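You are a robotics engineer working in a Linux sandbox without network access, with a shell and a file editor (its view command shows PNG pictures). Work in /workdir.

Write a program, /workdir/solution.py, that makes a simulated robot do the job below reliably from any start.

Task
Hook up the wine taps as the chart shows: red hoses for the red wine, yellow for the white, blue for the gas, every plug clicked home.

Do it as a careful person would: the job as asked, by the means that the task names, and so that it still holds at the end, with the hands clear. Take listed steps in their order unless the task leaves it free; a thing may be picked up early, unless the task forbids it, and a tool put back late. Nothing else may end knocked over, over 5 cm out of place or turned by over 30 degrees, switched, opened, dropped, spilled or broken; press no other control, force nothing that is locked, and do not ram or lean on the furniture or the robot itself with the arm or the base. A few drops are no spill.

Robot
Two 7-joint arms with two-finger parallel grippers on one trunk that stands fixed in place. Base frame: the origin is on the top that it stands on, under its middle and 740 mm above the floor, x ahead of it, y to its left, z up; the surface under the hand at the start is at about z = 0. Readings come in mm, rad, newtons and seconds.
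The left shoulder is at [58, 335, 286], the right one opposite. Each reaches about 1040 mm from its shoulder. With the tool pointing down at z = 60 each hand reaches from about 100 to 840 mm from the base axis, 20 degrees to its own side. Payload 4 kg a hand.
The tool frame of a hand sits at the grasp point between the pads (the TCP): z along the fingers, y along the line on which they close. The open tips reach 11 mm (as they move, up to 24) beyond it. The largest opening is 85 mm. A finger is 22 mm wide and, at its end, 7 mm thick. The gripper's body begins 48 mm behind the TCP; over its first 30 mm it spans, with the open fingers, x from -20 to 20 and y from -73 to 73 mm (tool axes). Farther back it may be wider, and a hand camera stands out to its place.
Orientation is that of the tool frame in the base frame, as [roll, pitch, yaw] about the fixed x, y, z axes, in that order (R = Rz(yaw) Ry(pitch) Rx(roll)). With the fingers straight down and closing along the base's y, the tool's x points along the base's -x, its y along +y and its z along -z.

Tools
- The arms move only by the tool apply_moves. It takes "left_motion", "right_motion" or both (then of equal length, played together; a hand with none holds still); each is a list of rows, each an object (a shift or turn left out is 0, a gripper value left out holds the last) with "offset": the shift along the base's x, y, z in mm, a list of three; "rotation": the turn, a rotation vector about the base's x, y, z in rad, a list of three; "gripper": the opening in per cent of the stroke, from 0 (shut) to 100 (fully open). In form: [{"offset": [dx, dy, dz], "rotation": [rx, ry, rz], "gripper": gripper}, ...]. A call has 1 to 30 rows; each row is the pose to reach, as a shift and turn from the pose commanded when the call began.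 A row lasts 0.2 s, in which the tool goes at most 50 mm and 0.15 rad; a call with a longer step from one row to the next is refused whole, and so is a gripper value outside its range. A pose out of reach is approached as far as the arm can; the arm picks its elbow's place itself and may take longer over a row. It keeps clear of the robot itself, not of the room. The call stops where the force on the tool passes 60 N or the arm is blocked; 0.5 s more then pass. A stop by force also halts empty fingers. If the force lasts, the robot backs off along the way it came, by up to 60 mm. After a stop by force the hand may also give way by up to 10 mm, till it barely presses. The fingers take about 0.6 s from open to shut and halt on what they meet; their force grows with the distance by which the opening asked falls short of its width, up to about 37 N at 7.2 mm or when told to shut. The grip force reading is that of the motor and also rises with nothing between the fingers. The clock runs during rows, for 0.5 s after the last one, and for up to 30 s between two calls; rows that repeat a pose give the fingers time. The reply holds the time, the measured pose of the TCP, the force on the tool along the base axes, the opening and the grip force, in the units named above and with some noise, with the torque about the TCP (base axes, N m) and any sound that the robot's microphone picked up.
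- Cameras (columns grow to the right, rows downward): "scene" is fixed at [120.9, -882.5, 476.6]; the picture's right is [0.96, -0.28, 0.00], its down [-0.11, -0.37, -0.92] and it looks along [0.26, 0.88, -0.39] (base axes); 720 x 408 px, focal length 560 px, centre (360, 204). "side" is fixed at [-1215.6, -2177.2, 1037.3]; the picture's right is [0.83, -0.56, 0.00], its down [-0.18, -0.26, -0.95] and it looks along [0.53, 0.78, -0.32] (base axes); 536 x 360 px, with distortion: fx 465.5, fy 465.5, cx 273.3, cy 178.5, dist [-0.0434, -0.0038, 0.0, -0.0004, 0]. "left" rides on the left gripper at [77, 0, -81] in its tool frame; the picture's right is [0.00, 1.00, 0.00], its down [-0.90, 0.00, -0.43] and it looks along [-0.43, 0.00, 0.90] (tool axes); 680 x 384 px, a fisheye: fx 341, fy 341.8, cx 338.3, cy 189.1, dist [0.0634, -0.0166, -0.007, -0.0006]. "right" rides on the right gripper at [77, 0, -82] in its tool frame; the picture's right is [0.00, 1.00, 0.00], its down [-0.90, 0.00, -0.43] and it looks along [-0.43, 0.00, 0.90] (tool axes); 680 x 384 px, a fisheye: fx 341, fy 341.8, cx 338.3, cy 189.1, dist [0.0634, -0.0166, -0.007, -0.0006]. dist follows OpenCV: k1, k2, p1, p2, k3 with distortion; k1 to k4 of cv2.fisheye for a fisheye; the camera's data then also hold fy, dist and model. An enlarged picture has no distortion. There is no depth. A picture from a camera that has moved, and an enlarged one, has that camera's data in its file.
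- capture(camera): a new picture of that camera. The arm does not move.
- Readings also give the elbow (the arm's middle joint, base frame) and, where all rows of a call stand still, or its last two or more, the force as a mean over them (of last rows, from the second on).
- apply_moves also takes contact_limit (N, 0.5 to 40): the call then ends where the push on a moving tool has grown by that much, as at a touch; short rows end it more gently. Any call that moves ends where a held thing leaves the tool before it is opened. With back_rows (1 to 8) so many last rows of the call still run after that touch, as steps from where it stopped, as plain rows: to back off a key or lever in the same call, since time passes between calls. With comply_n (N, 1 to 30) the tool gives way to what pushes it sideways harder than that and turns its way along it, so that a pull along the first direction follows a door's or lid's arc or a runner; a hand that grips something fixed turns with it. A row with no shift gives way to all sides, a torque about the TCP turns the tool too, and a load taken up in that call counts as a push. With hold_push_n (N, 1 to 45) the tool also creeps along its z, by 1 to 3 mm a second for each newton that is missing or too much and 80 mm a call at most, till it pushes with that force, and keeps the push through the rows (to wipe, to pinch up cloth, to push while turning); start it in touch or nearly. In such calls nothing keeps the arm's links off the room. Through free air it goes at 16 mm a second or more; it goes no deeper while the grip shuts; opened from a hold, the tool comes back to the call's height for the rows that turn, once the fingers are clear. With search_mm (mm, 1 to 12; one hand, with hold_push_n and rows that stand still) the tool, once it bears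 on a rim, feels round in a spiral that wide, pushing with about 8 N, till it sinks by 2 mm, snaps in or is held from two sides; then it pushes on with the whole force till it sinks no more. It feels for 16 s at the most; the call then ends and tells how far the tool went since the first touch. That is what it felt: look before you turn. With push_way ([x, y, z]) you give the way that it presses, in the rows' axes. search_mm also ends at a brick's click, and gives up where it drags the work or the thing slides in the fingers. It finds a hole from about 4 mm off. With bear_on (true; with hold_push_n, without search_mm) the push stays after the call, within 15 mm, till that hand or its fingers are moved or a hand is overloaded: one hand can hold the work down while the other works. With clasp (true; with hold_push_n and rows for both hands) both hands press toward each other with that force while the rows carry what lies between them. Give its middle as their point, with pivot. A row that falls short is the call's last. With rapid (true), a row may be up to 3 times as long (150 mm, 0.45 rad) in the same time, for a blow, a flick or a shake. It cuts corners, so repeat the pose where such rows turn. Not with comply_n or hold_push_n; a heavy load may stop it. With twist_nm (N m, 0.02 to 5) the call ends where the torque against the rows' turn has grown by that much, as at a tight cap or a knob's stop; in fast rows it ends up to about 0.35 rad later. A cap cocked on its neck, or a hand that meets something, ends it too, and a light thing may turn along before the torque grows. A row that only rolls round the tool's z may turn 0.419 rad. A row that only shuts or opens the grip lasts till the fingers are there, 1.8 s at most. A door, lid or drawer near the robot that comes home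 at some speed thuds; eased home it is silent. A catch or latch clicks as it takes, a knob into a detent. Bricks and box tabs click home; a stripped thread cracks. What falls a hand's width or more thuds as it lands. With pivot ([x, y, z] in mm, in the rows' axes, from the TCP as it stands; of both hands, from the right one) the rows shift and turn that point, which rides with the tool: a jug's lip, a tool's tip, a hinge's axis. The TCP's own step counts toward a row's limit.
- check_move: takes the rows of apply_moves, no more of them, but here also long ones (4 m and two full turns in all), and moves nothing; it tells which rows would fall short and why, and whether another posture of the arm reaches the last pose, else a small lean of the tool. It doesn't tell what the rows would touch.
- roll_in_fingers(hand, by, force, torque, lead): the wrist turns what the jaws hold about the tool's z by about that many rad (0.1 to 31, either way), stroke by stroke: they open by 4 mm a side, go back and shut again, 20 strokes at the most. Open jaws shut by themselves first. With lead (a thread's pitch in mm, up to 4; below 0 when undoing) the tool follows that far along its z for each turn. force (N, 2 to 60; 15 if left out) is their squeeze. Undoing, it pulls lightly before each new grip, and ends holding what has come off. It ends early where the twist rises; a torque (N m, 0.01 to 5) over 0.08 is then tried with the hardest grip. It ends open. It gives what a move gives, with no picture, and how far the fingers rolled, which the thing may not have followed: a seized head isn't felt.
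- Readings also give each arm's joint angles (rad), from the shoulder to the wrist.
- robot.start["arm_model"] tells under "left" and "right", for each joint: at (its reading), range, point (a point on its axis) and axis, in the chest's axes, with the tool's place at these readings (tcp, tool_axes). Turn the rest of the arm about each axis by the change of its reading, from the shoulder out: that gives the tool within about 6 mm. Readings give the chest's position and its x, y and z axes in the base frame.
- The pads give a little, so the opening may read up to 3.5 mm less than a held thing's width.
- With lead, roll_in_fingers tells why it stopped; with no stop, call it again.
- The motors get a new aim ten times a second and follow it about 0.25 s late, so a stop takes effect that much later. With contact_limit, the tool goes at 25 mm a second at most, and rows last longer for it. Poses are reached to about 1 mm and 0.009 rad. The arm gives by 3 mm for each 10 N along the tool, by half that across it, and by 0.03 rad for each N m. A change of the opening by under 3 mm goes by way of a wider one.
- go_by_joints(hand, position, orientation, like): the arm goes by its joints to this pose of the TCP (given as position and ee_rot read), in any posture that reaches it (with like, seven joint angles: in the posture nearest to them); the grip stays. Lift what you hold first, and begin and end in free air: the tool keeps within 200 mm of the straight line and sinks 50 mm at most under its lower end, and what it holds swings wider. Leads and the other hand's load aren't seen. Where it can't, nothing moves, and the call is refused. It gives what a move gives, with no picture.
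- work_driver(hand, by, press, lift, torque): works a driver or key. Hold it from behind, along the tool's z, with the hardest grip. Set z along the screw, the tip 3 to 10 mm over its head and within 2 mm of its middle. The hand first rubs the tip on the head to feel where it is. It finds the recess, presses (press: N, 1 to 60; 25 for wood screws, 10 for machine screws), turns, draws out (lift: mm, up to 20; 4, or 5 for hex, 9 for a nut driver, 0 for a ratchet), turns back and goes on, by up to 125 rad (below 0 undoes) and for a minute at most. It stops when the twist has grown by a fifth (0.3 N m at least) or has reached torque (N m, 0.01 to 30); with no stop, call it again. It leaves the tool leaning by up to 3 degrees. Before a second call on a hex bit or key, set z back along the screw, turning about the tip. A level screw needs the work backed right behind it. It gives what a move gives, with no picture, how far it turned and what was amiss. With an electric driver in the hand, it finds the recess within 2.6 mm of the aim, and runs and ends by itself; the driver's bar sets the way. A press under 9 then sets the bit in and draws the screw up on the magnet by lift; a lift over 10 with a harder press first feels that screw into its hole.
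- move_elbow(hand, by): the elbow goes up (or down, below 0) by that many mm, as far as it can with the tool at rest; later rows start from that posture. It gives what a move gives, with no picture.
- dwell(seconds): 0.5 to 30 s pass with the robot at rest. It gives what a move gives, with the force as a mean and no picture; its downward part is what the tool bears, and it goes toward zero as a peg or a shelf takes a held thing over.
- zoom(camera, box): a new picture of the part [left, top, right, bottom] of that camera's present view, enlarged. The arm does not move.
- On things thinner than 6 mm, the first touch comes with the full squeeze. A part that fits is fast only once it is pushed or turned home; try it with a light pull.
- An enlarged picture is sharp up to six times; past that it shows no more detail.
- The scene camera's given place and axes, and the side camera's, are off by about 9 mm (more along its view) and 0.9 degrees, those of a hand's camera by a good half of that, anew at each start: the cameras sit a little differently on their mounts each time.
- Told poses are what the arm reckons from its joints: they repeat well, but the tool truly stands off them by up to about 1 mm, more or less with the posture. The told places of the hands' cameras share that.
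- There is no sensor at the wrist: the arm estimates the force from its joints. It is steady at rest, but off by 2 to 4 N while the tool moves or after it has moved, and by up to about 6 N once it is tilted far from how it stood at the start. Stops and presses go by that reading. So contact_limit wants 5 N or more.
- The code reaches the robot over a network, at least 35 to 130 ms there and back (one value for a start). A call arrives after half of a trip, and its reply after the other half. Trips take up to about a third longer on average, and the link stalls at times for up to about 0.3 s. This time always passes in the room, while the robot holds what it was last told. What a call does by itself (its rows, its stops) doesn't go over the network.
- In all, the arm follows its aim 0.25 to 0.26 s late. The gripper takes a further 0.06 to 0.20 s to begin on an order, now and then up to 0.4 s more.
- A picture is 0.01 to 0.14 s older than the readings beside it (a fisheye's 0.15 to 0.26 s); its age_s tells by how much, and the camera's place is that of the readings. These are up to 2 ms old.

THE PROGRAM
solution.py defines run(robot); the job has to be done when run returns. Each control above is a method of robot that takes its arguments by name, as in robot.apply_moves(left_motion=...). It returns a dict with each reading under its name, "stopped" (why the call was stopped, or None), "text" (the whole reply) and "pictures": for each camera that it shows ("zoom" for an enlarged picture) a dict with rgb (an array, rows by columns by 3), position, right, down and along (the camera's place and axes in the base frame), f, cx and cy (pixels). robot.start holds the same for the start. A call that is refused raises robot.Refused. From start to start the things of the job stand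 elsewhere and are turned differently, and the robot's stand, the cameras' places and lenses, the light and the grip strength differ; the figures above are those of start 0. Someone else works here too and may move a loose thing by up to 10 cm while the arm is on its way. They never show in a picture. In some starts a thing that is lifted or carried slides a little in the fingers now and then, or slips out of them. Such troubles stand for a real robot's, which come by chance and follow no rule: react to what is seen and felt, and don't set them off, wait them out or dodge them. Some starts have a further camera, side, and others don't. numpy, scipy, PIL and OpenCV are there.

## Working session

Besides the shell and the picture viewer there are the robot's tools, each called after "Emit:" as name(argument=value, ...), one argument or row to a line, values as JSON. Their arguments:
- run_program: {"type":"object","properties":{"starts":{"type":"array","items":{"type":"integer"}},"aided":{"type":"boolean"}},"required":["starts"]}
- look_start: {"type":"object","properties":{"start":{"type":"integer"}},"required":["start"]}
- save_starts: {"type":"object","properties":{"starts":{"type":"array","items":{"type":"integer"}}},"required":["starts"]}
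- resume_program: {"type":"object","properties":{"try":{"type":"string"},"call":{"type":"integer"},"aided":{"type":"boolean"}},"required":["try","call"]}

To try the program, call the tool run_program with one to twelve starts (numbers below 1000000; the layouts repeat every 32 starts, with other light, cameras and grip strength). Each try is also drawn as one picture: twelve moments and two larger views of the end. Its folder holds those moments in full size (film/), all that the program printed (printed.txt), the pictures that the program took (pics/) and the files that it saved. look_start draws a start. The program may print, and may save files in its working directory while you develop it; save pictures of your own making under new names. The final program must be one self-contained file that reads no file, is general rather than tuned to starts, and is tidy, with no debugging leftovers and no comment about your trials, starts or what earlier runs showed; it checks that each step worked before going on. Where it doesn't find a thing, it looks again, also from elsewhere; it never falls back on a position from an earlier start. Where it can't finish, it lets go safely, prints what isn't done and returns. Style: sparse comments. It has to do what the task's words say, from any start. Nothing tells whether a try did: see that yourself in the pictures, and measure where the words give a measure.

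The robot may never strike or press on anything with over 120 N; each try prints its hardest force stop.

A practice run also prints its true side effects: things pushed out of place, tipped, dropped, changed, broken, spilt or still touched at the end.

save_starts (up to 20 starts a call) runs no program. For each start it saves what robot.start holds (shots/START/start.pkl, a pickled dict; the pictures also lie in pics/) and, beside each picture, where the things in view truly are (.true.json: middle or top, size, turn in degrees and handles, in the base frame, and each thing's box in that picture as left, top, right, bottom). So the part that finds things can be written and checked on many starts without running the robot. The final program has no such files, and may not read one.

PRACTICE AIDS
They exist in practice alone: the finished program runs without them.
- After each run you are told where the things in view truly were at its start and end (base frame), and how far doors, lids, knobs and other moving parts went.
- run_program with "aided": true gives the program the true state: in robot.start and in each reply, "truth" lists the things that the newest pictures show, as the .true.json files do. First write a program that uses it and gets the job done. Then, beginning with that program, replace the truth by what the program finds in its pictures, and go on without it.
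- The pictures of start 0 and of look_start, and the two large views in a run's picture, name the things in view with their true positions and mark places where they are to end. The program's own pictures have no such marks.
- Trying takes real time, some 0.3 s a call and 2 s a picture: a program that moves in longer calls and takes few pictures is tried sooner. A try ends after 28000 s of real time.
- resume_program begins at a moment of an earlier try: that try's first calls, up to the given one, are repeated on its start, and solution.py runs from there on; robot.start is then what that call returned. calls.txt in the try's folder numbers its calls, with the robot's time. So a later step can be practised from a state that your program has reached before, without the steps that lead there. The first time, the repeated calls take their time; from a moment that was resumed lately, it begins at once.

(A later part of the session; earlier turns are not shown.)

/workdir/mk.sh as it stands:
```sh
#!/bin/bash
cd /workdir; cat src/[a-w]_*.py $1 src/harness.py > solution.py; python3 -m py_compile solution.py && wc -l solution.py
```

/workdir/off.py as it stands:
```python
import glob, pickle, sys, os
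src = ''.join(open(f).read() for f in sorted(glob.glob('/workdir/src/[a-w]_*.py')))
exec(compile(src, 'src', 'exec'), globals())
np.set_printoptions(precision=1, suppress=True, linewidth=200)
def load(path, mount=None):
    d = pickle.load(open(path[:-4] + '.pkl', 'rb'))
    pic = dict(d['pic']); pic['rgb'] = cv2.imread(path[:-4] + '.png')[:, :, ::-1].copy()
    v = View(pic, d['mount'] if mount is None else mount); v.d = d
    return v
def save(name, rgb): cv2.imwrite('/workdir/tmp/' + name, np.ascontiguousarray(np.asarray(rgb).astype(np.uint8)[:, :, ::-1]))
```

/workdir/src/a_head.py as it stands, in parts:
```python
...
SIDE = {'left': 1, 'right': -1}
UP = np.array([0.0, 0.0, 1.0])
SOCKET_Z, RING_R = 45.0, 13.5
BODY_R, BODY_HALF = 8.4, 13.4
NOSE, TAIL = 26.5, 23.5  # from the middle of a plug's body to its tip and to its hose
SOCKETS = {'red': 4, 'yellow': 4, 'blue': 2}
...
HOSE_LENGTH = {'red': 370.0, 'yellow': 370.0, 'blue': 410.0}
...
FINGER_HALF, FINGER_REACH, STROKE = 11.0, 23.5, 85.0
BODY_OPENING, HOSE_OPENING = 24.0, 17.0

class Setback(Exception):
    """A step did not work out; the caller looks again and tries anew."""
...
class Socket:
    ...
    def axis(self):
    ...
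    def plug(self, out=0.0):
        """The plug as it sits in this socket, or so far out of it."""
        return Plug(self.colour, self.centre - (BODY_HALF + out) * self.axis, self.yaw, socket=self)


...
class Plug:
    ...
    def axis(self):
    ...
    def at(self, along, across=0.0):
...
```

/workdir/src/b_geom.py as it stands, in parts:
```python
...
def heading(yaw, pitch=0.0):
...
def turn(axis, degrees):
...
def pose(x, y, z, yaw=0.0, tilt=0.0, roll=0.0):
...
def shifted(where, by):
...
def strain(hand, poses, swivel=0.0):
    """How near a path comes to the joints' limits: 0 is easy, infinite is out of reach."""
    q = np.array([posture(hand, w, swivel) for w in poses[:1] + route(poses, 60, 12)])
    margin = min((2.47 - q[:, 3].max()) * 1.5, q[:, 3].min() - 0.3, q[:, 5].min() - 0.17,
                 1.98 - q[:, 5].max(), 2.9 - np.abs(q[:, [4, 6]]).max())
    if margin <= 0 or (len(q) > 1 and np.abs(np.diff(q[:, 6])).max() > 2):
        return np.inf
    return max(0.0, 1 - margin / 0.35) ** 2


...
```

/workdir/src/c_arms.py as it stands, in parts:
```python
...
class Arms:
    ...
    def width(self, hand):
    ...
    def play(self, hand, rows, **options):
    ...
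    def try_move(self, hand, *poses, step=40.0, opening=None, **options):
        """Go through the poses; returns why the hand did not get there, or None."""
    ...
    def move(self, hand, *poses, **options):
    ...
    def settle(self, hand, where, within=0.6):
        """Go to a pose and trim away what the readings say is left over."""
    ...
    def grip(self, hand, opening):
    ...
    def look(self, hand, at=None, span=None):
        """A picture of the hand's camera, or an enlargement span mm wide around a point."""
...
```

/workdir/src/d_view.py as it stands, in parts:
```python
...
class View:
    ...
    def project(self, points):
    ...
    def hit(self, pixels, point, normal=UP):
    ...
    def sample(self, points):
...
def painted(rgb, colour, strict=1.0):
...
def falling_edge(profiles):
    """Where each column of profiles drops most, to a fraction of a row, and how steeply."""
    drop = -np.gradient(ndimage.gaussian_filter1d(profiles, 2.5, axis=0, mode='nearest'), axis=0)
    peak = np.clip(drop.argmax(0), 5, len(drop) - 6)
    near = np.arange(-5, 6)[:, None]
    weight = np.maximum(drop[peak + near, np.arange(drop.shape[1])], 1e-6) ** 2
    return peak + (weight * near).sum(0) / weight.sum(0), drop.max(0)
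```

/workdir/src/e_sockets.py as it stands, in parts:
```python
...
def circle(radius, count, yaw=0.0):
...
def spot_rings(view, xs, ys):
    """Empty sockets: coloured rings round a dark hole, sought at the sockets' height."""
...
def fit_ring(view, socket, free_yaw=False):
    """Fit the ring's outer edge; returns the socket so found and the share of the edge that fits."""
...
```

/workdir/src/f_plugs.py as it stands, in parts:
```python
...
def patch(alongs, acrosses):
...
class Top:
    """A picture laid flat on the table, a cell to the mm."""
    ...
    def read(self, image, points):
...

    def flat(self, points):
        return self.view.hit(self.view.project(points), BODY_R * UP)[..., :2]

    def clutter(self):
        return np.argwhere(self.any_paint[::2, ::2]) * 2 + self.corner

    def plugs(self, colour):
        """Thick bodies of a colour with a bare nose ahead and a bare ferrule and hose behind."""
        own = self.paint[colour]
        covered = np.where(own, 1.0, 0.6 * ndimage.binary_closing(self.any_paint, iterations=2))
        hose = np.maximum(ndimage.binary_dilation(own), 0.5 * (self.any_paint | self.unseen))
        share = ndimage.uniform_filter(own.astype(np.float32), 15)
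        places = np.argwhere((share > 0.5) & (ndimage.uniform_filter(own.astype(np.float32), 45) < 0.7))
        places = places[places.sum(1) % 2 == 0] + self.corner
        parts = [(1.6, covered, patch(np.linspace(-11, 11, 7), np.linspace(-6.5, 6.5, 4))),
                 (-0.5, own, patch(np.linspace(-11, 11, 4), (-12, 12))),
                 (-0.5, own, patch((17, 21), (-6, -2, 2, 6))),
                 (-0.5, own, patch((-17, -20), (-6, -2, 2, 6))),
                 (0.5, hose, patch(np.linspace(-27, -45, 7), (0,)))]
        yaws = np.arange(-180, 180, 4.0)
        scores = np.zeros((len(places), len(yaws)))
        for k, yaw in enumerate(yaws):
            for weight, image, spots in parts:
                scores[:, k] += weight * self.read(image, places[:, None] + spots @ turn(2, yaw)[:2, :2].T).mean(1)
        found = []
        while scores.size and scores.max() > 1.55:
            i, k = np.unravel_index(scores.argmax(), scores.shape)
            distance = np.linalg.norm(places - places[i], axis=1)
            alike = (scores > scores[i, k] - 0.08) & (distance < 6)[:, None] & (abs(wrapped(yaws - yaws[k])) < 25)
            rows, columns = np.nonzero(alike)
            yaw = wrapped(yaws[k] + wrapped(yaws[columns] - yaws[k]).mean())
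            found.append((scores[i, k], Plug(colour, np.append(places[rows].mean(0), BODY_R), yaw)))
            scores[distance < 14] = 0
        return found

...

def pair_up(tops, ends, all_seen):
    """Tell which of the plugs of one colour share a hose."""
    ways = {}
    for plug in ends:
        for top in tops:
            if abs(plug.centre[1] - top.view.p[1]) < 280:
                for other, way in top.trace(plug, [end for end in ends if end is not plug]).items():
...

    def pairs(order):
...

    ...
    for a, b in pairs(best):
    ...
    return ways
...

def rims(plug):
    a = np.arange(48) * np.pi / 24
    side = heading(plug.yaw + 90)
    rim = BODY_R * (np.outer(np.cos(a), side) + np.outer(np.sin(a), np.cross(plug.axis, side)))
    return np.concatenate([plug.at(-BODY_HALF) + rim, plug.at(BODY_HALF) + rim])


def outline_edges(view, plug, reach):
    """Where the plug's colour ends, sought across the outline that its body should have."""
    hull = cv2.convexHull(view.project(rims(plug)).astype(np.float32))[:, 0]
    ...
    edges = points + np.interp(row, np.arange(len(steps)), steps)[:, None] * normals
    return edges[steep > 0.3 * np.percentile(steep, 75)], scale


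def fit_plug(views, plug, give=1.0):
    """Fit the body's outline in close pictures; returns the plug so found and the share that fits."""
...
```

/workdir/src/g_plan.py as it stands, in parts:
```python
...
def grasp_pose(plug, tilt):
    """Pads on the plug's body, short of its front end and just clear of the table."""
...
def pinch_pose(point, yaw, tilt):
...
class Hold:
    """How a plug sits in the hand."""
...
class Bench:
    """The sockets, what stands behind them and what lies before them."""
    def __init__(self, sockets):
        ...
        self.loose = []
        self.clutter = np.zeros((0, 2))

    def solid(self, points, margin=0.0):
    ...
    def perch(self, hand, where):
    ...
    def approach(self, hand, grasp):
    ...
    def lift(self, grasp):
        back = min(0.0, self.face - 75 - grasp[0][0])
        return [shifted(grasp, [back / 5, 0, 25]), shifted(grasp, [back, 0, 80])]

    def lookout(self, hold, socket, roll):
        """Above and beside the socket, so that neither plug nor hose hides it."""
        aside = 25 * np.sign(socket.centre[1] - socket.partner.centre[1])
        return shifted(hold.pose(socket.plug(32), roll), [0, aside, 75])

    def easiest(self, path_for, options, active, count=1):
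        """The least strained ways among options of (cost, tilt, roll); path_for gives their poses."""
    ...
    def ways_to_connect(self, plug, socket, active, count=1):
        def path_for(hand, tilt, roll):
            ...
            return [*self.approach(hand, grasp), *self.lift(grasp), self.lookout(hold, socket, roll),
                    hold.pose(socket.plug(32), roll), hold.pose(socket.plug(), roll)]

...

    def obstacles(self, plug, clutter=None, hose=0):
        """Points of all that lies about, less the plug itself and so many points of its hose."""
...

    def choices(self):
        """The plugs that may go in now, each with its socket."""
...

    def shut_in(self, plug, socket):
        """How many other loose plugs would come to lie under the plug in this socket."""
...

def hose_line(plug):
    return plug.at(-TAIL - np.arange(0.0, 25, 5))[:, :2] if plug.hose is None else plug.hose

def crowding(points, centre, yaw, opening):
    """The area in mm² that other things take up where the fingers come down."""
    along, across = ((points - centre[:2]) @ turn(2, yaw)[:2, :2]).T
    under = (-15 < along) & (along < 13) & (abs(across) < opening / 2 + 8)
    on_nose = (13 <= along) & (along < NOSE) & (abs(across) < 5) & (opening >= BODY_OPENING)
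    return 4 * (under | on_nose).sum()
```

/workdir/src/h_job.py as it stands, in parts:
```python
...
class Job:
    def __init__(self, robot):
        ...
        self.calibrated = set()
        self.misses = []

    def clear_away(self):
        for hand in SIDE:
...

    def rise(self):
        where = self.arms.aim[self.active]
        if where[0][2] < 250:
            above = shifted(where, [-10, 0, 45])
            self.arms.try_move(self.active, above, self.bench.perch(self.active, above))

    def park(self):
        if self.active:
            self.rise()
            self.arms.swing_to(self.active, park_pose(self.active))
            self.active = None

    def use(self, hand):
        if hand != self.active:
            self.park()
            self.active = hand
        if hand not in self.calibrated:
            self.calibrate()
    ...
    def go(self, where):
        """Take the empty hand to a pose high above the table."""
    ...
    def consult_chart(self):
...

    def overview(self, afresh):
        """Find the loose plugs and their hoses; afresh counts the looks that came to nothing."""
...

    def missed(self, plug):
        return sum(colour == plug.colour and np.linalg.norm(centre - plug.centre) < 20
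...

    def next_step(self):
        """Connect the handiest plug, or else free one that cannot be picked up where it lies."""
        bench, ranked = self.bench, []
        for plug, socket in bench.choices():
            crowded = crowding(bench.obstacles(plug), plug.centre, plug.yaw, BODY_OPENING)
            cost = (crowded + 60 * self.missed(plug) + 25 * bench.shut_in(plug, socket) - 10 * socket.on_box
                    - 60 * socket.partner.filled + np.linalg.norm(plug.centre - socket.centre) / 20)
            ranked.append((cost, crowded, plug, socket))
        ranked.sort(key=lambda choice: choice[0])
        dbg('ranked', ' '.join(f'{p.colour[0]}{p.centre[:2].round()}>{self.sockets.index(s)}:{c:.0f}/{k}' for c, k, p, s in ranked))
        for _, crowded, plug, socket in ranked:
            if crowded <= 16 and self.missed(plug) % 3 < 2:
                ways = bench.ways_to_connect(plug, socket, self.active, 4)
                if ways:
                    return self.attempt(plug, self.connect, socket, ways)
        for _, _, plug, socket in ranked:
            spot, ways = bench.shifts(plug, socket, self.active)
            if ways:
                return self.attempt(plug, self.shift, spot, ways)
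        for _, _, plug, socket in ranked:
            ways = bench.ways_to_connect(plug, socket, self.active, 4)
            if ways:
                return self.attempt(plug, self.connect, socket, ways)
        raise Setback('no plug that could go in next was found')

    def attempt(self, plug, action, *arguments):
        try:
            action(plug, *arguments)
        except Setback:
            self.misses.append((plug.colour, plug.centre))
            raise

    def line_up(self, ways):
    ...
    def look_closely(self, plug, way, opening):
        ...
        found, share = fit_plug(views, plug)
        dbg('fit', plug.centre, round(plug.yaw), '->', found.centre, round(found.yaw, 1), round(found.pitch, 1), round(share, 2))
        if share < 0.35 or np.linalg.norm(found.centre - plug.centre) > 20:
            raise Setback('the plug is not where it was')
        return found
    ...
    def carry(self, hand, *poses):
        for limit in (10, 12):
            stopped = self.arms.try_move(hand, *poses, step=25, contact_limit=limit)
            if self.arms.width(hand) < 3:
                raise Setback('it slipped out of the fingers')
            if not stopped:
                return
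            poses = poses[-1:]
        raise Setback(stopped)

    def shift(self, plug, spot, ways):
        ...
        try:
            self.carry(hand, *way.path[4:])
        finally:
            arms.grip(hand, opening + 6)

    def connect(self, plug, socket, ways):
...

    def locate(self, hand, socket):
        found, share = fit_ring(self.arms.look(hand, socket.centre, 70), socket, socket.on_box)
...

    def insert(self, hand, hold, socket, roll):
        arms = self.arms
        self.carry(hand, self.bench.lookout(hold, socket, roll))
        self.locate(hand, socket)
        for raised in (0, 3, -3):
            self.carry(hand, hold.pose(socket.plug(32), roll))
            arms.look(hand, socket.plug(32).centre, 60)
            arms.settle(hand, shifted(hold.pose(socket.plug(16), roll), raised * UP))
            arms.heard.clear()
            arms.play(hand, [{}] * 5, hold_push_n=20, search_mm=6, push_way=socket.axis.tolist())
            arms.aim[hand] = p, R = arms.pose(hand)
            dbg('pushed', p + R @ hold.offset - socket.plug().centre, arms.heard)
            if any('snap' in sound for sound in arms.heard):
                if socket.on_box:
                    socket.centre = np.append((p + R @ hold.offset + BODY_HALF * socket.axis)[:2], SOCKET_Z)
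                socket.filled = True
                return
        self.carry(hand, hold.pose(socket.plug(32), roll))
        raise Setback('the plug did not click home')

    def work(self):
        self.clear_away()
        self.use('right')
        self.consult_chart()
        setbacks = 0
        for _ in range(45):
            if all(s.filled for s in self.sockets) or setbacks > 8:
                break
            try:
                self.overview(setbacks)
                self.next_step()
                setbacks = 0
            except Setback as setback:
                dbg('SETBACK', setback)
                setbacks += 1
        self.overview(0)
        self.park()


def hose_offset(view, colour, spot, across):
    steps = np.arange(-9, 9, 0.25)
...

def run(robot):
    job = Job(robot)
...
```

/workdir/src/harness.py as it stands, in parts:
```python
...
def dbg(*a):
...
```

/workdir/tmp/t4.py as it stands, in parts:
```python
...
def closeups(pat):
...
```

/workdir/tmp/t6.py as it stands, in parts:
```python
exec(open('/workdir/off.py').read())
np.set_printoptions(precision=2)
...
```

```bash
cd /workdir; python3 - <<'EOF'
def sub(p, *pairs):
    s=open(p).read()
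    for a,b in pairs:
        assert s.count(a)==1,(p,a,s.count(a))
        s=s.replace(a,b)
    open(p,'w').write(s)
def between(p,a,b,new):
    s=open(p).read(); i=s.index(a); j=s.index(b,i) if b else len(s)
    open(p,'w').write(s[:i]+new+s[j:])
open('/workdir/tmp/ed.py','w').write('''def sub(p, *pairs):
    p='/workdir/src/'+p; s=open(p).read()
    for a,b in pairs:
        assert s.count(a)==1,(p,a,s.count(a))
        s=s.replace(a,b)
    open(p,'w').write(s)
def between(p,a,b,new):
    p='/workdir/src/'+p; s=open(p).read(); i=s.index(a); j=s.index(b,i) if b else len(s)
    open(p,'w').write(s[:i]+new+s[j:])
''')
exec(open('/workdir/tmp/ed.py').read())
sub('a_head.py',("BODY_R, BODY_HALF = 8.4, 13.4","BODY_R, BODY_HALF, CHAMFER = 8.4, 12.9, 0.8"),("BODY_OPENING, HOSE_OPENING = 24.0, 17.0","BODY_OPENING, HOSE_OPENING = 23.0, 17.0"),
    ("self.centre - (BODY_HALF + out) * self.axis","self.centre - (SEATED + out) * self.axis"),
    ("NOSE, TAIL = 26.5, 23.5  # from the middle of a plug's body to its tip and to its hose","NOSE, TAIL, SEATED = 26.5, 23.5, 13.5  # from the middle of a plug's body to its tip, its hose, its ring"))
sub('b_geom.py',("1.98 - q[:, 5].max(), 2.9 - np.abs(q[:, [4, 6]]).max())","1.98 - q[:, 5].max(), 2.9 - np.abs(q[:, [4, 6]]).max(), 0.95 - np.abs(q[:, 2]).max())"))
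between('f_plugs.py',"def rims(plug):","def outline_edges",'''def rims(plug):
    a = np.arange(48) * np.pi / 24
    side = heading(plug.yaw + 90)
    rim = np.outer(np.cos(a), side) + np.outer(np.sin(a), np.cross(plug.axis, side))
    return np.concatenate([plug.at(end * (BODY_HALF - short)) + (BODY_R - CHAMFER + short) * rim
                           for end in (-1, 1) for short in (0, CHAMFER)])


''')
between('f_plugs.py',"    def flat(self, points):","    def plugs(self, colour):",'''    def flat(self, points):
        eye, points = self.view.p, np.asarray(points)
        return eye[:2] + (points[..., :2] - eye[:2]) * (eye[2] - BODY_R) / (eye[2] - points[..., 2:])

''')
sub('f_plugs.py',("def pair_up(",'''def carve(tops, face):
    """For each colour, the points over the table that all pictures show in that colour."""
    points = np.mgrid[90:face:2, -640:640:2, 4:45:8].reshape(3, -1).T
    flats = [top.flat(points) for top in tops]
    unseen = np.array([top.read(top.unseen, flat) for top, flat in zip(tops, flats)])
    known = (~unseen).sum(0) >= np.where(points[:, 2] > BODY_R, 2, 1)
    clutter = {}
    for colour in COLOURS:
        hits = [top.read(ndimage.binary_dilation(top.paint[colour]), flat) for top, flat in zip(tops, flats)]
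        clutter[colour] = points[known & (unseen | hits).all(0)]
    return clutter


def pair_up('''))

sub('g_plan.py',("        self.clutter = np.zeros((0, 2))\n","        self.clutter = {}\n"),
 ("""shifted(grasp, [back / 5, 0, 25]), shifted(grasp, [back, 0, 80])]""","""shifted(grasp, [back / 5, 0, 25]), shifted(grasp, [back, 0, 62])]"""),
 ("""        \"\"\"Above and beside the socket, so that neither plug nor hose hides it.\"\"\"
        aside = 25 * np.sign(socket.centre[1] - socket.partner.centre[1])
        return shifted(hold.pose(socket.plug(32), roll), [0, aside, 75])""",
  """        \"\"\"Where the carry ends; at a box, where neither plug nor hose hides the socket.\"\"\"
        aside = 25 * np.sign(socket.centre[1] - socket.partner.centre[1])
        return shifted(hold.pose(socket.plug(30), roll), [0, aside, 75] if socket.on_box else 25 * UP)"""),
 ("hold.pose(socket.plug(32), roll), hold.pose(socket.plug(), roll)]","hold.pose(socket.plug(30), roll), hold.pose(socket.plug(), roll)]"))
between('g_plan.py',"    def obstacles(self, plug","    def choices(self)",'''    def obstacles(self, plug, hose=4):
        """The points of all that lies round a plug, less itself and so many points of its hose."""
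        own = self.clutter[plug.colour]
        own = own[distances(own, plug.at(np.arange(-9.0, 10, 3))) > 12.5]
        own = own[distances(own, hose_line(plug)[:hose]) > 7.5]
        metal = patch([-23, -21, -19, -17, -15, 15, 17, 19, 21, 23, 25], (-2, 0, 2)).T
        points = np.concatenate([own, *(self.clutter[colour] for colour in COLOURS if colour != plug.colour),
                                 *(other.at(*metal) for other in self.loose if other is not plug)])
        return points[distances(points, plug.centre[None]) < 260]

''')
between('g_plan.py',"    def shut_in(self","def hose_line(plug)",'''    def hindrance(self, plug, socket):
        """How much a new hose would cover other plugs, and its free end fall under hoses that are in."""
        if socket.partner.filled:
            return 0.0
        start, span = socket.centre[1], socket.partner.centre[1] - socket.centre[1]
        t = np.linspace(0, np.pi, 40)
        arch = np.column_stack([self.face - 15 - 140 * np.sin(t) ** 0.7, start + span * (1 - np.cos(t)) / 2])
        covered = sum(distances(p.centre[None], arch)[0] < 38 for p in self.loose if p not in (plug, plug.mate))
        near = sum(np.exp(-((start + 0.75 * span - s.centre[1]) / 50) ** 2) for s in self.sockets if s.filled)
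        return 15 * covered + 60 * near

    def shifts(self, plug, socket, active):
        """Ways to take the plug by its body or its hose and lay it where it is easy to pick up."""
        others, line = self.obstacles(plug, 40), hose_line(plug)
        spots = [(crowding(self.obstacles(plug), plug.centre, plug.yaw, BODY_OPENING), 0, plug.centre[:2], plug.yaw)]
        for k in range(1, min(len(line) - 1, 34)):
            dx, dy = line[k - 1] - line[k + 1]
            yaw = np.degrees(np.arctan2(dy, dx))
            spots.append((crowding(others, line[k], yaw, HOSE_OPENING), TAIL + 5 * k, line[k], yaw))
        for crowded, arc, spot, yaw in sorted(spots, key=lambda spot: spot[0] + spot[1] / 4):
            if crowded > 60:
                continue
            for goal in itertools.islice(self.resting_places(plug, socket, others, arc, spot, yaw, active), 3):
                def path_for(hand, tilt, roll):
                    grasp = pinch_pose(spot, yaw, tilt) if arc else grasp_pose(plug, tilt)
                    laid = Hold(grasp, plug).pose(goal)
                    return [*self.approach(hand, grasp), shifted(grasp, 9 * UP), shifted(laid, 9 * UP),
                            shifted(laid, 2 * UP)]

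                options = [(abs(tilt) / 40, tilt, 0) for tilt in range(-20, 31, 10)]
                ways = self.easiest(path_for, options, active, 3)
                if ways:
                    yield spot if arc else None, ways
                if ways or not self.easiest(lambda *way: path_for(*way)[:4], options, active):
                    break

    def resting_places(self, plug, socket, others, arc, spot, yaw, active):
        """Free places that the plug can be drawn to when held at a spot arc mm along its hose."""
        swing = -np.clip(plug.yaw, *np.array([-1, 1]) * max(0.0, 120 - 2 * arc))
        raised = others[others[:, 2] > 11]
        places = []
        for step in patch(np.arange(-132, 133, 12), np.arange(-132, 133, 12)):
            centre = np.append(spot + step, BODY_R) + turn(2, swing) @ np.append(plug.centre[:2] - spot, 0)
            moved = centre - plug.centre
            if not (190 < centre[0] < self.face - 40 and np.linalg.norm(moved) > 20):
                continue
            if arc and moved @ plug.axis > min(0, 35 - arc) / 2:
                continue
            if plug.mate and plug.mate.socket:
                span = np.linalg.norm(spot + step - plug.mate.at(-TAIL)[:2])
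                if span > HOSE_LENGTH[plug.colour] - max(0, arc - TAIL) - 70:
                    continue
            free = crowding(others, centre, plug.yaw + swing, BODY_OPENING + 14)
            places.append((free / 4 + np.hypot(*step) / 2 + np.linalg.norm(centre - socket.centre) / 8, step, centre))
        for _, step, centre in sorted(places, key=lambda place: place[0])[:60]:
            goal = Plug(plug.colour, centre, plug.yaw + swing)
            swept = max(crowding(raised, spot + t * step, yaw + t * swing, 10) for t in np.linspace(0.1, 1, 10))
            if (swept <= 16 and crowding(others, centre, goal.yaw, BODY_OPENING) <= 16
                    and self.ways_to_connect(goal, socket, active)):
                yield goal


def distances(points, line):
    return np.linalg.norm(points[:, None, :2] - line[:, :2], axis=2).min(1)


''')
between('g_plan.py',"def crowding(",None,'''def crowding(points, centre, yaw, opening):
    """How much of other things there is where the fingers come down, which widen toward the hand."""
    along, across = ((points[:, :2] - centre[:2]) @ turn(2, yaw)[:2, :2]).T
    z = points[:, 2]
    half = opening / 2 + np.interp(z, [4, 12, 20, 36, 44], [7, 9, 14, 16, 28])
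    under = (-13 - 0.35 * z < along) & (along < 12) & (abs(across) < half)
    on_nose = (12 <= along) & (along < NOSE) & (abs(across) < 5) & (opening >= BODY_OPENING)
    return 4 * (under | on_nose).sum()

''')

between('h_job.py',"    def rise(self):","    def park(self):",'''    def rise(self):
        """Lift the empty hand out from among the hoses; if one catches, go back and change the opening."""
        arms, hand = self.arms, self.active
        start = arms.aim[hand]
        if start[0][2] < 100:
            above = np.array([start[0][0] - 5, start[0][1], max(start[0][2] + 30, 85)]), start[1]
            for opening in (50, 10, 70):
                if not arms.try_move(hand, above, step=10, contact_limit=8):
                    break
                dbg('CAUGHT')
                arms.try_move(hand, shifted(start, 4 * UP), step=10, contact_limit=12)
                arms.grip(hand, opening)
        if start[0][2] < 250:
            above = shifted(arms.aim[hand], [-15, 0, 30])
            arms.try_move(hand, above, self.bench.perch(hand, above))

''')
between('h_job.py',"    def overview(self, afresh):","    def missed(self, plug):",'''    def stations(self, aside=0):
        hand = self.active
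        ys = SIDE[hand] * (np.array([250, 25, -200]) + aside)
        ys = ys if abs(ys[0] - self.arms.aim[hand][0][1]) < abs(ys[-1] - self.arms.aim[hand][0][1]) else ys[::-1]
        return [(y, 10.0 * SIDE[hand] * (y * SIDE[hand] > 200)) for y in ys]

    def overview(self, afresh):
        """Find the loose plugs and their hoses; afresh counts the tries that came to nothing."""
        bench, tops, seen = self.bench, [], []
        for y, yaw in self.stations(25 * (afresh % 3)):
            self.go(pose(bench.face - 110 - 40 * (afresh % 2), y, 280, yaw, -15))
            view = self.arms.look(self.active)
            tops.append(Top(view, (240, view.p[1]), np.array([230, 480])))
            seated = [(s.colour, tops[-1].flat(s.plug().centre)) for s in self.sockets if s.filled]
            seen += [(score - abs(plug.centre[1] - view.p[1]) / 1000, plug)
                     for colour in COLOURS for score, plug in tops[-1].plugs(colour)
                     if not bench.solid(np.linspace(plug.centre, view.p, 80), -4).any()
                     and not any(c == colour and np.linalg.norm(place - plug.centre[:2]) < 13 for c, place in seated)]
        bench.loose, bench.clutter = [], carve(tops, bench.face)
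        for colour in COLOURS:
            sockets = [s for s in self.sockets if s.colour == colour and not (s.filled and s.partner.filled)]
            ends = [s.plug() for s in sockets if s.filled]
            for _, plug in sorted(seen, key=lambda item: -item[0]):
                if (plug.colour == colour and len(ends) < len(sockets)
                        and all(np.linalg.norm(plug.centre - end.centre) > 15 for end in ends)):
                    ends.append(plug)
                    bench.loose.append(plug)
            ways = pair_up(tops, ends, len(ends) == len(sockets))
            if ends: dbg(colour, ' '.join(f'{p.centre[:2].round()}{p.yaw:.0f}' for p in ends), ' '.join(f"{ends.index(a)}-{ends.index(b)}:{v[0]:.0f},{5*len(v[1])}{'*' if a.mate is b else ''}" for (a,b),v in ways.items() if ends.index(a)<ends.index(b)))

    def inspect(self):
        """Look at every socket: which are empty, where the boxes stand, and which plugs stick out."""
        arms, stations, proud = self.arms, self.stations(), []
        arms.heard.clear()
        for y, yaw in stations:
            self.go(pose(self.bench.face - 130, y, 270, yaw, 5))
            for socket in self.sockets:
                if y != min((other for other, _ in stations), key=lambda other: abs(other - socket.centre[1])):
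                    continue
                view = arms.look(self.active, socket.plug().centre, 80)
                plug, share = fit_plug([view], socket.plug(), give=0.1)
                out = (socket.plug().centre - plug.centre) @ socket.axis
                dbg('inspect', self.sockets.index(socket), round(out, 1), round(share, 2), round(fit_ring(view, socket)[1], 2))
                if socket.filled and share > 0.3 and abs(plug.centre[1] - socket.centre[1]) < 5:
                    proud += [plug] * bool(out > 4)
                elif self.refind(socket, view):
                    socket.filled = False
        return proud

    def refind(self, socket, view):
        """Whether the socket shows empty; a box may have been moved, and is then placed anew."""
        if socket.on_box:
            view = self.arms.look(self.active)
        reach = 130 if socket.on_box else 8
        steps = np.arange(-reach, reach, 1.5)
        for spot in spot_rings(view, socket.centre[0] + steps, socket.centre[1] + steps):
            ring, share = fit_ring(view, spot)
            nearest = min((s for s in self.sockets if s.colour == ring.colour),
                          key=lambda s: np.linalg.norm(s.centre - ring.centre) + 1e3 * (s is not socket and s.on_box))
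            if ring.colour == socket.colour and share > 0.6 and (
                    nearest is socket or np.linalg.norm(nearest.centre - ring.centre) > 25):
                if socket.on_box:
                    socket.centre = ring.centre
                return True
        return False

''')
between('h_job.py',"    def next_step(self):","    def attempt(self",'''    def next_step(self):
        """Connect the handiest plug, or else free one that cannot be picked up where it lies."""
        bench, steps = self.bench, []
        for plug, socket in bench.choices():
            crowded, missed = crowding(bench.obstacles(plug), plug.centre, plug.yaw, BODY_OPENING), self.missed(plug)
            cost = (bench.hindrance(plug, socket) + 60 * missed - 10 * socket.on_box - 300 * socket.partner.filled
                    + np.linalg.norm(plug.centre - socket.centre) / 20)
            steps.append((cost + (crowded if crowded <= 24 else 200 + crowded / 4) + 130 * (missed % 3 == 2),
                          self.connect, plug, socket))
            steps.append((cost + 120, self.shift, plug, socket))
            dbg('choice', plug.colour[0], plug.centre[:2].round(), self.sockets.index(socket), round(cost), crowded)
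        for _, action, plug, socket in sorted(steps, key=lambda step: step[0]):
            if action == self.connect:
                ways = bench.ways_to_connect(plug, socket, self.active, 4)
                if ways:
                    return self.attempt(plug, action, socket, ways)
            else:
                shifts = list(itertools.islice(bench.shifts(plug, socket, self.active), 1 + 3 * self.missed(plug)))
                if shifts:
                    return self.attempt(plug, action, *shifts[-1])
        raise Setback('no plug that could go in next was found')

''')
sub('h_job.py',("""        except Setback:
            self.misses.append((plug.colour, plug.centre))
            raise
""","""        finally:
            self.misses.append((plug.colour, plug.centre))
"""),
("""        dbg('fit', plug""","""        if found.centre[2] < BODY_R + 2.5 and abs(found.pitch) < 4:
            found, share = fit_plug(views, replace(found, centre=np.append(found.centre[:2], BODY_R), pitch=0), 0.02)
        dbg('fit', plug"""),
("""            self.carry(hand, *way.path[4:])
""","""            arms.try_move(hand, *way.path[4:], step=10, contact_limit=7)
"""),
("""        for limit in (10, 12):
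            stopped = self.arms.try_move(hand, *poses, step=25, contact_limit=limit)
            if self.arms.width(hand) < 3:
                raise Setback('it slipped out of the fingers')
            if not stopped:
                return
            poses = poses[-1:]
        raise Setback(stopped)
""","""        stopped = self.arms.try_move(hand, *poses, step=25, contact_limit=10)
        if self.arms.width(hand) < 3:
            raise Setback('the plug slipped out of the fingers')
        if stopped:
            raise Setback(stopped)
"""))
between('h_job.py',"    def locate(self","def run(robot)",'''    def insert(self, hand, hold, socket, roll):
        arms = self.arms
        self.carry(hand, self.bench.lookout(hold, socket, roll))
        if socket.on_box:
            ring, share = fit_ring(arms.look(hand, socket.centre, 70), socket, free_yaw=True)
            dbg('ring', ring.centre - socket.centre, round(ring.yaw, 1), round(share, 2))
            if share < 0.45:
                self.in_doubt = True
                raise Setback('the box is not where it was')
            socket.centre, socket.yaw = ring.centre, ring.yaw
        self.carry(hand, hold.pose(socket.plug(30), roll))
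        for raised in (0, 3, -3):
            arms.look(hand, socket.plug(30).centre, 60)
            arms.settle(hand, shifted(hold.pose(socket.plug(16), roll), raised * UP))
            if self.push_home(hand, hold, socket):
                return
            arms.move(hand, shifted(arms.aim[hand], -18 * socket.axis), hold.pose(socket.plug(30), roll), step=8)
        self.in_doubt = True
        raise Setback('the plug did not click home')

    def push_home(self, hand, hold, socket):
        arms = self.arms
        reply = arms.play(hand, [{}] * 5, hold_push_n=20, search_mm=6, push_way=socket.axis.tolist())
        arms.aim[hand] = p, R = arms.pose(hand)
        dbg('pushed', p + R @ hold.offset - socket.plug().centre, 'snap' in reply['text'])
        socket.filled = any(line.startswith('heard') and 'snap' in line for line in reply['text'].splitlines())
        if socket.filled and socket.on_box:
            socket.centre = np.append((p + R @ hold.offset + (SEATED - 1) * socket.axis)[:2], SOCKET_Z)
        return socket.filled

    def work(self):
        self.clear_away()
        self.use('right')
        self.consult_chart()
        setbacks = 0
        for _ in range(50):
            try:
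                finished = all(s.filled for s in self.sockets)
                if finished or self.in_doubt or any('pop' in sound for sound in self.arms.heard):
                    self.in_doubt = False
                    proud = self.inspect()
                    dbg('proud', len(proud))
                    if all(s.filled for s in self.sockets):
                        break
                self.overview(setbacks)
                self.next_step()
                setbacks = 0
            except Setback as setback:
                dbg('SETBACK', setback)
                setbacks += 1
                if setbacks > 8:
                    break
        self.park()


def hose_offset(view, colour, spot, across):
    steps = np.arange(-14, 14, 0.25)
    points = np.append(spot, 4.0) + np.multiply.outer(steps, across)
    labels, count = ndimage.label(painted(view.sample(points[None]), colour)[0])
    middles = [steps[labels == k].mean() for k in range(1, count + 1) if 14 < (labels == k).sum() < 40]
    if not middles:
        raise Setback('the hose is not where it was')
    return min(middles, key=abs) * across


''')
sub('h_job.py',("        self.misses = []\n","        self.misses = []\n        self.in_doubt = False\n"))
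EOF
./mk.sh; cat > tmp/t7.py <<'EOF'
exec(open('/workdir/tmp/t4.py').read().split('if __name__')[0])
for vs,p,q,f in closeups('runs/010_start*'):
    p.centre[2]=8.4; g,share=fit_plug(vs,p); print(f"{90-q['tilt']}:{g.pitch:.1f} z{q['centre'][2]:.0f}:{g.centre[2]:.1f}",end=' | ')
EOF
timeout 200 python3 tmp/t7.py
```

```text
1255 solution.py
0:0.8 z9:8.1 | 0:1.6 z9:8.1 | 0:1.1 z9:8.0 | 0:1.5 z9:8.3 | 4:0.6 z9:8.4 | 0:19.4 z9:5.0 | 0:2.4 z9:7.9 | 0:1.7 z9:8.2 | 0:4.0 z9:8.1 | 0:1.2 z9:8.8 | 6:-3.2 z13:13.3 | 0:1.5 z9:7.7 | 0:-0.3 z9:8.4 | 0:1.8 z8:7.3 | 0:1.2 z9:8.0 | 0:0.6 z9:8.1 | 0:-2.5 z9:9.0 | 0:-0.1 z9:8.9 | 0:1.3 z9:8.5 | 0:3.3 z8:7.4 | 0:1.8 z8:8.0 | 0:-0.2 z9:9.8 | 0:-0.2 z9:9.8 | 9:-4.2 z10:11.3 | 3:1.2 z9:9.1 | 0:1.2 z9:8.3 | 0:0.0 z9:7.7 | 7:-3.7 z10:8.9 | 0:1.3 z9:7.7 | 0:2.9 z9:7.6 | 0:3.2 z9:7.5 | 9:-6.2 z10:9.8 | 0:2.9 z9:7.8 | 0:2.1 z9:8.6 | 0:0.5 z9:8.2 | 0:-0.4 z9:8.6 | 0:0.4 z9:7.9 | 
```

```bash
cd /workdir; cat > tmp/t7.py <<'EOF'
exec(open('/workdir/tmp/t4.py').read().split('if __name__')[0])
D=list(closeups('runs/010_start*'))
for BODY_HALF,CHAMFER,BODY_R in ((12.9,.8,8.4),(13.0,.8,8.4),(13.0,.8,8.45),(13.0,1.0,8.5),(13.0,.5,8.4)):
    E=[]
    for vs,p,q,f in D:
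        p.centre[2]=8.4; g,share=fit_plug(vs,p); E.append((g.pitch+90-q['tilt'],g.centre[2]-8.5,share))
    E=np.array(E); print(BODY_HALF,CHAMFER,BODY_R,np.median(E,0).round(2),np.percentile(abs(E-np.median(E,0)),80,0).round(2),E[5],E[[4,10,23,27,31],0])
vs,p,q,f=D[5]; g,share=fit_plug(vs,p); tiles=[]
for v in vs:
    im=v.rgb.copy(); e,_=outline_edges(v,g,2.0)
    cv2.polylines(im,[cv2.convexHull(v.project(rims(g)).astype(np.float32)).astype(np.int32)],True,(0,255,0),1)
    for x in e: cv2.circle(im,(int(x[0]+.5),int(x[1]+.5)),2,(255,255,255),-1)
    tiles.append(im[160:520,190:490])
save('m.png',np.hstack(tiles))
EOF
timeout 400 python3 tmp/t7.py
```

```text
12.9 0.8 8.4 [ 1.5 -0.3  0.9] [1.9 0.9 0. ] [19.4 -3.5  0.4] [4.6 2.8 4.8 3.3 2.8]
13.0 0.8 8.4 [ 0.8 -0.4  0.9] [2.  0.9 0. ] [22.9 -4.5  0.4] [ 3.9 -0.2  3.3  2.   2. ]
13.0 0.8 8.45 [ 0.5 -0.5  0.9] [1.6 1.1 0. ] [12.9 -4.3  0.4] [ 4.1 -0.2 10.   1.6  1.1]
13.0 1.0 8.5 [ 2.8 -0.7  0.9] [2.5 1.  0. ] [ 9.9 -1.8  0.4] [4.9 2.8 5.2 3.3 3.7]
13.0 0.5 8.4 [-1.4 -0.3  0.9] [2.1 1.3 0. ] [21.7 -4.7  0.4] [ 1.  -3.3  1.2 -1.4 -2. ]
```

View /workdir/tmp/m.png

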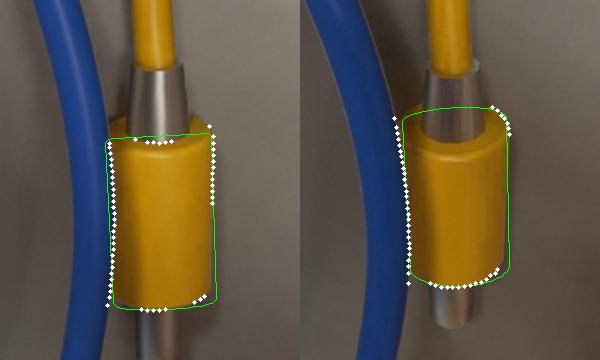

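```bash
cd /workdir; python3 - <<'EOF'
exec(open('/workdir/tmp/ed.py').read())
sub('a_head.py',("8.4, 12.9, 0.8","8.4, 13.0, 0.7"))
sub('d_view.py',("ndimage.gaussian_filter1d(profiles, 2.5","ndimage.gaussian_filter1d(np.maximum(profiles, 0), 2.5"))
EOF
sed -i 's/^for BODY_HALF,CHAMFER,BODY_R in .*/for _ in (0,):/' tmp/t7.py; timeout 100 python3 tmp/t7.py; ./mk.sh
cat > tmp/t8.py <<'EOF'
exec(open('/workdir/off.py').read()); import time
def dbg(*a): print(*a)
class FakeArms:
    def __init__(s,vs): s.vs=list(vs); s.aim={'left':pose(300,0,300),'right':pose(300,0,300)}
    def look(s,*a): return s.vs.pop(0)
def replay(files,hand='right'):
    vs=[load(f) for f in files]; j=Job.__new__(Job); j.arms=FakeArms(vs); j.active=hand; j.misses=[]; j.go=lambda w:None
    S=j.sockets=[Socket(c,p,y,k<2,None,f) for k,(c,p,y,f) in enumerate(vs[0].d['sockets'])]
    for i,k in [(0, 2), (1, 3), (4, 7), (5, 8), (6, 9)]: S[i].partner,S[k].partner=S[k],S[i]
    j.bench=Bench(S); j.stations=lambda a:[(0,0)]*len(vs)
    j.attempt=lambda p,a,*r: print('->',a.__name__,p.colour,p.centre,r[0] if a.__name__=='shift' else S.index(r[0]),r[1][0].hand,r[1][0].tilt,r[1][0].path[-1][0]-r[1][0].path[3][0])
    t=time.time(); j.overview(0); t1=time.time(); j.next_step(); print('time',round(t1-t,1),round(time.time()-t1,1)); return j,vs
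def draw(j,vs):
    x,y=np.meshgrid(np.arange(460,100,-1.),np.arange(520,-520,-1.),indexing='ij'); P=np.dstack([x,y,np.full_like(y,8.5)])
    k=abs(y[...,None]-np.array([v.p[1] for v in vs])).argmin(-1); im=np.choose(k[...,None],[v.sample(P) for v in vs])
    cl=np.zeros_like(im)
    pts=np.concatenate(list(j.bench.clutter.values())); pts=pts[np.argsort(pts[:,2])]
    for px,py,pz in pts:
        if 100<px<460 and abs(py)<518: cl[int(460-px):int(462-px),int(520-py):int(522-py)]=cv2.applyColorMap(np.uint8([[pz*5+25]]),cv2.COLORMAP_JET)[0,0,::-1]
    return np.vstack([im,cl])
if len(sys.argv)>1:
    j,vs=replay([f'runs/{sys.argv[1]}/p{int(n):04d}.png' for n in sys.argv[2:]]); save('m.png',draw(j,vs))
EOF
python3 tmp/t8.py 010_start12 $(python3 -c "
import glob,pickle
print(*[int(f[-8:-4]) for f in sorted(glob.glob('runs/010_start12/p*.pkl')) if pickle.load(open(f,'rb'))['tag']=='overview' and 520<int(f[-8:-4])<530])")
```

```text
13.0 0.7 8.4 [-0.1 -0.5  0.9] [1.6 1.1 0. ] [ 21.2 -11.1   0.6] [ 2.9 -1.2 -0.7  0.9  0.5]
1255 solution.py
yellow [ 401. -371.]-0 [ 346. -214.]33 0-1:5,405*
choice y [ 346. -214.] 5 -295 612
-> connect yellow [ 345.6 -213.7    8.4] 5 left 15 [55.2 70.9 36.6]
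time 2.5 0.2
```

View /workdir/tmp/m.png

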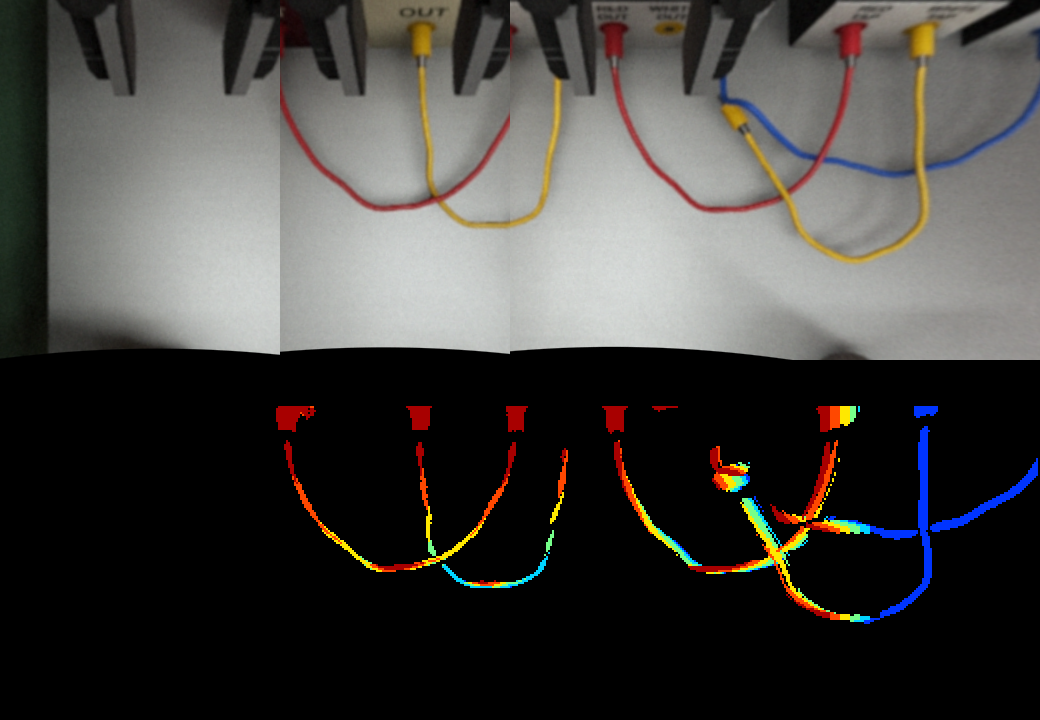

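```bash
cd /workdir; python3 - <<'EOF'
exec(open('/workdir/tmp/ed.py').read())
sub('f_plugs.py',("""    return edges[steep > 0.3 * np.percentile(steep, 75)], scale""",
"""    ferrule = view.project(plug.at(np.linspace(-TAIL, -BODY_HALF, 6)))
    bare = np.linalg.norm(points[:, None] - ferrule, axis=2).min(1) > 6 * scale
    return edges[bare & (steep > 0.3 * np.percentile(steep, 75))], scale"""))
between('f_plugs.py',"def fit_plug(",None,'''def fit_outline(views, plug, free, stages):
    """Fit the first so many of x, y, yaw, z and pitch; returns the plug and the share of its outline that fits."""
    ways = np.column_stack([f(np.arange(120) * np.pi / 60) for f in (np.cos, np.sin)])

    def placed(v):
        dx, dy, yaw, dz, pitch = np.append(v, np.zeros(5 - free))
        return replace(plug, centre=plug.centre + [dx, dy, dz], yaw=plug.yaw + yaw, pitch=plug.pitch + pitch)

    def misfit(v):
        gaps = [(edges @ ways.T - (view.project(rims(placed(v))) @ ways.T).max(0)).max(1) / scale
                for view, (edges, scale) in zip(views, sights)]
        return np.concatenate([*gaps, 0.03 * v])

    v = np.zeros(free)
    for reach, slack in stages:
        sights = [outline_edges(view, placed(v), reach) for view in views]
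        fit = least_squares(misfit, v + 0.01, loss='cauchy', f_scale=slack, max_nfev=25)
        v = fit.x
    return placed(v), (np.abs(fit.fun[:-free]) < 0.5).sum() / (80 * len(views))


def fit_level(views, plug):
    return fit_outline(views, plug, 3, ((7.0, 1.5), (3.5, 0.5), (2.0, 0.25)))


def fit_plug(views, plug):
    """The plug's pose from two close pictures; it may lie on the table or rest on something."""
    best = None, 0.0
    for z in (BODY_R, 17.0, 26.0, 35.0):
        guess = replace(plug, centre=views[0].hit(views[0].project(plug.centre), z * UP))
        found, share = fit_outline(views, fit_level(views, guess)[0], 5, ((3.5, 0.5), (2.0, 0.25)))
        if found.centre[2] < BODY_R + 2 and abs(found.pitch) < 4:
            found, share = fit_level(views, replace(found, centre=np.append(found.centre[:2], BODY_R), pitch=0.0))
        if share > best[1] and found.centre[2] > BODY_R - 3:
            best = found, share
        if best[1] > 0.65:
            break
    return best

''')
between('h_job.py',"        if found.centre[2] < BODY_R + 2.5","            raise Setback('the plug is not where","""        if found: dbg('fit', plug.centre, round(plug.yaw), '->', found.centre, round(found.yaw, 1), round(found.pitch, 1), round(share, 2))
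        if share < 0.35 or np.linalg.norm((found.centre - plug.centre)[:2]) > 25:
""")
sub('h_job.py',("fit_plug([view], socket.plug(), give=0.1)","fit_level([view], socket.plug())"),
 ("""        self.rise()
        if strain(""","""        self.rise()
        if self.arms.width(self.active) < STROKE - 3:
            self.arms.grip(self.active, STROKE)
        if strain("""),
 ("y, 280, yaw, -15)","y, 285, yaw, -13)"))
sub('g_plan.py',("max(0, arc - TAIL) - 70","max(0, arc - TAIL) - 35"))
between('g_plan.py',"        near = sum(np.exp","    def shifts(",'''        filled = [s for s in self.sockets if s.filled]
        later = [s for s in self.sockets if not (s.filled or s.partner.filled or socket in (s, s.partner))]
        then = filled + [socket, socket.partner]
        return (15 * covered + 60 * landing_risk(socket, filled)
                + 30 * sum(min(landing_risk(s, then), landing_risk(s.partner, then)) for s in later))

''')
sub('g_plan.py',("def distances(points, line):",'''def landing_risk(socket, filled):
    """With one end in, a hose springs open and its other end falls most of the way to its own socket."""
    y = 0.25 * socket.centre[1] + 0.75 * socket.partner.centre[1]
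    return sum(np.exp(-((y - other.centre[1]) / 50) ** 2) for other in filled)


def distances(points, line):'''))
EOF
./mk.sh;  timeout 100 python3 tmp/t7.py; python3 tmp/t8.py 010_start12 522 525 528
```

```text
1284 solution.py
13.0 0.7 8.4 [ 0.  -0.1  1. ] [0. 0. 0.] [ 0.  -0.1  0.6] [ 4.  -0.1 -0.9  0.4  0.3]Traceback (most recent call last):
  File "/workdir/tmp/t8.py", line 22, in <module>
    j,vs=replay([f'runs/{sys.argv[1]}/p{int(n):04d}.png' for n in sys.argv[2:]]); save('m.png',draw(j,vs))
         ~~~~~~^^^^^^^^^^^^^^^^^^^^^^^^^^^^^^^^^^^^^^^^^^^^^^^^^^^^^^^^^^^^^^^^^
  File "/workdir/tmp/t8.py", line 7, in replay
    vs=[load(f) for f in files]; j=Job.__new__(Job); j.arms=FakeArms(vs); j.active=hand; j.misses=[]; j.go=lambda w:None
        ~~~~^^^
  File "<string>", line 6, in load
FileNotFoundError: [Errno 2] No such file or directory: 'runs/010_start12/p0522.pkl'
```

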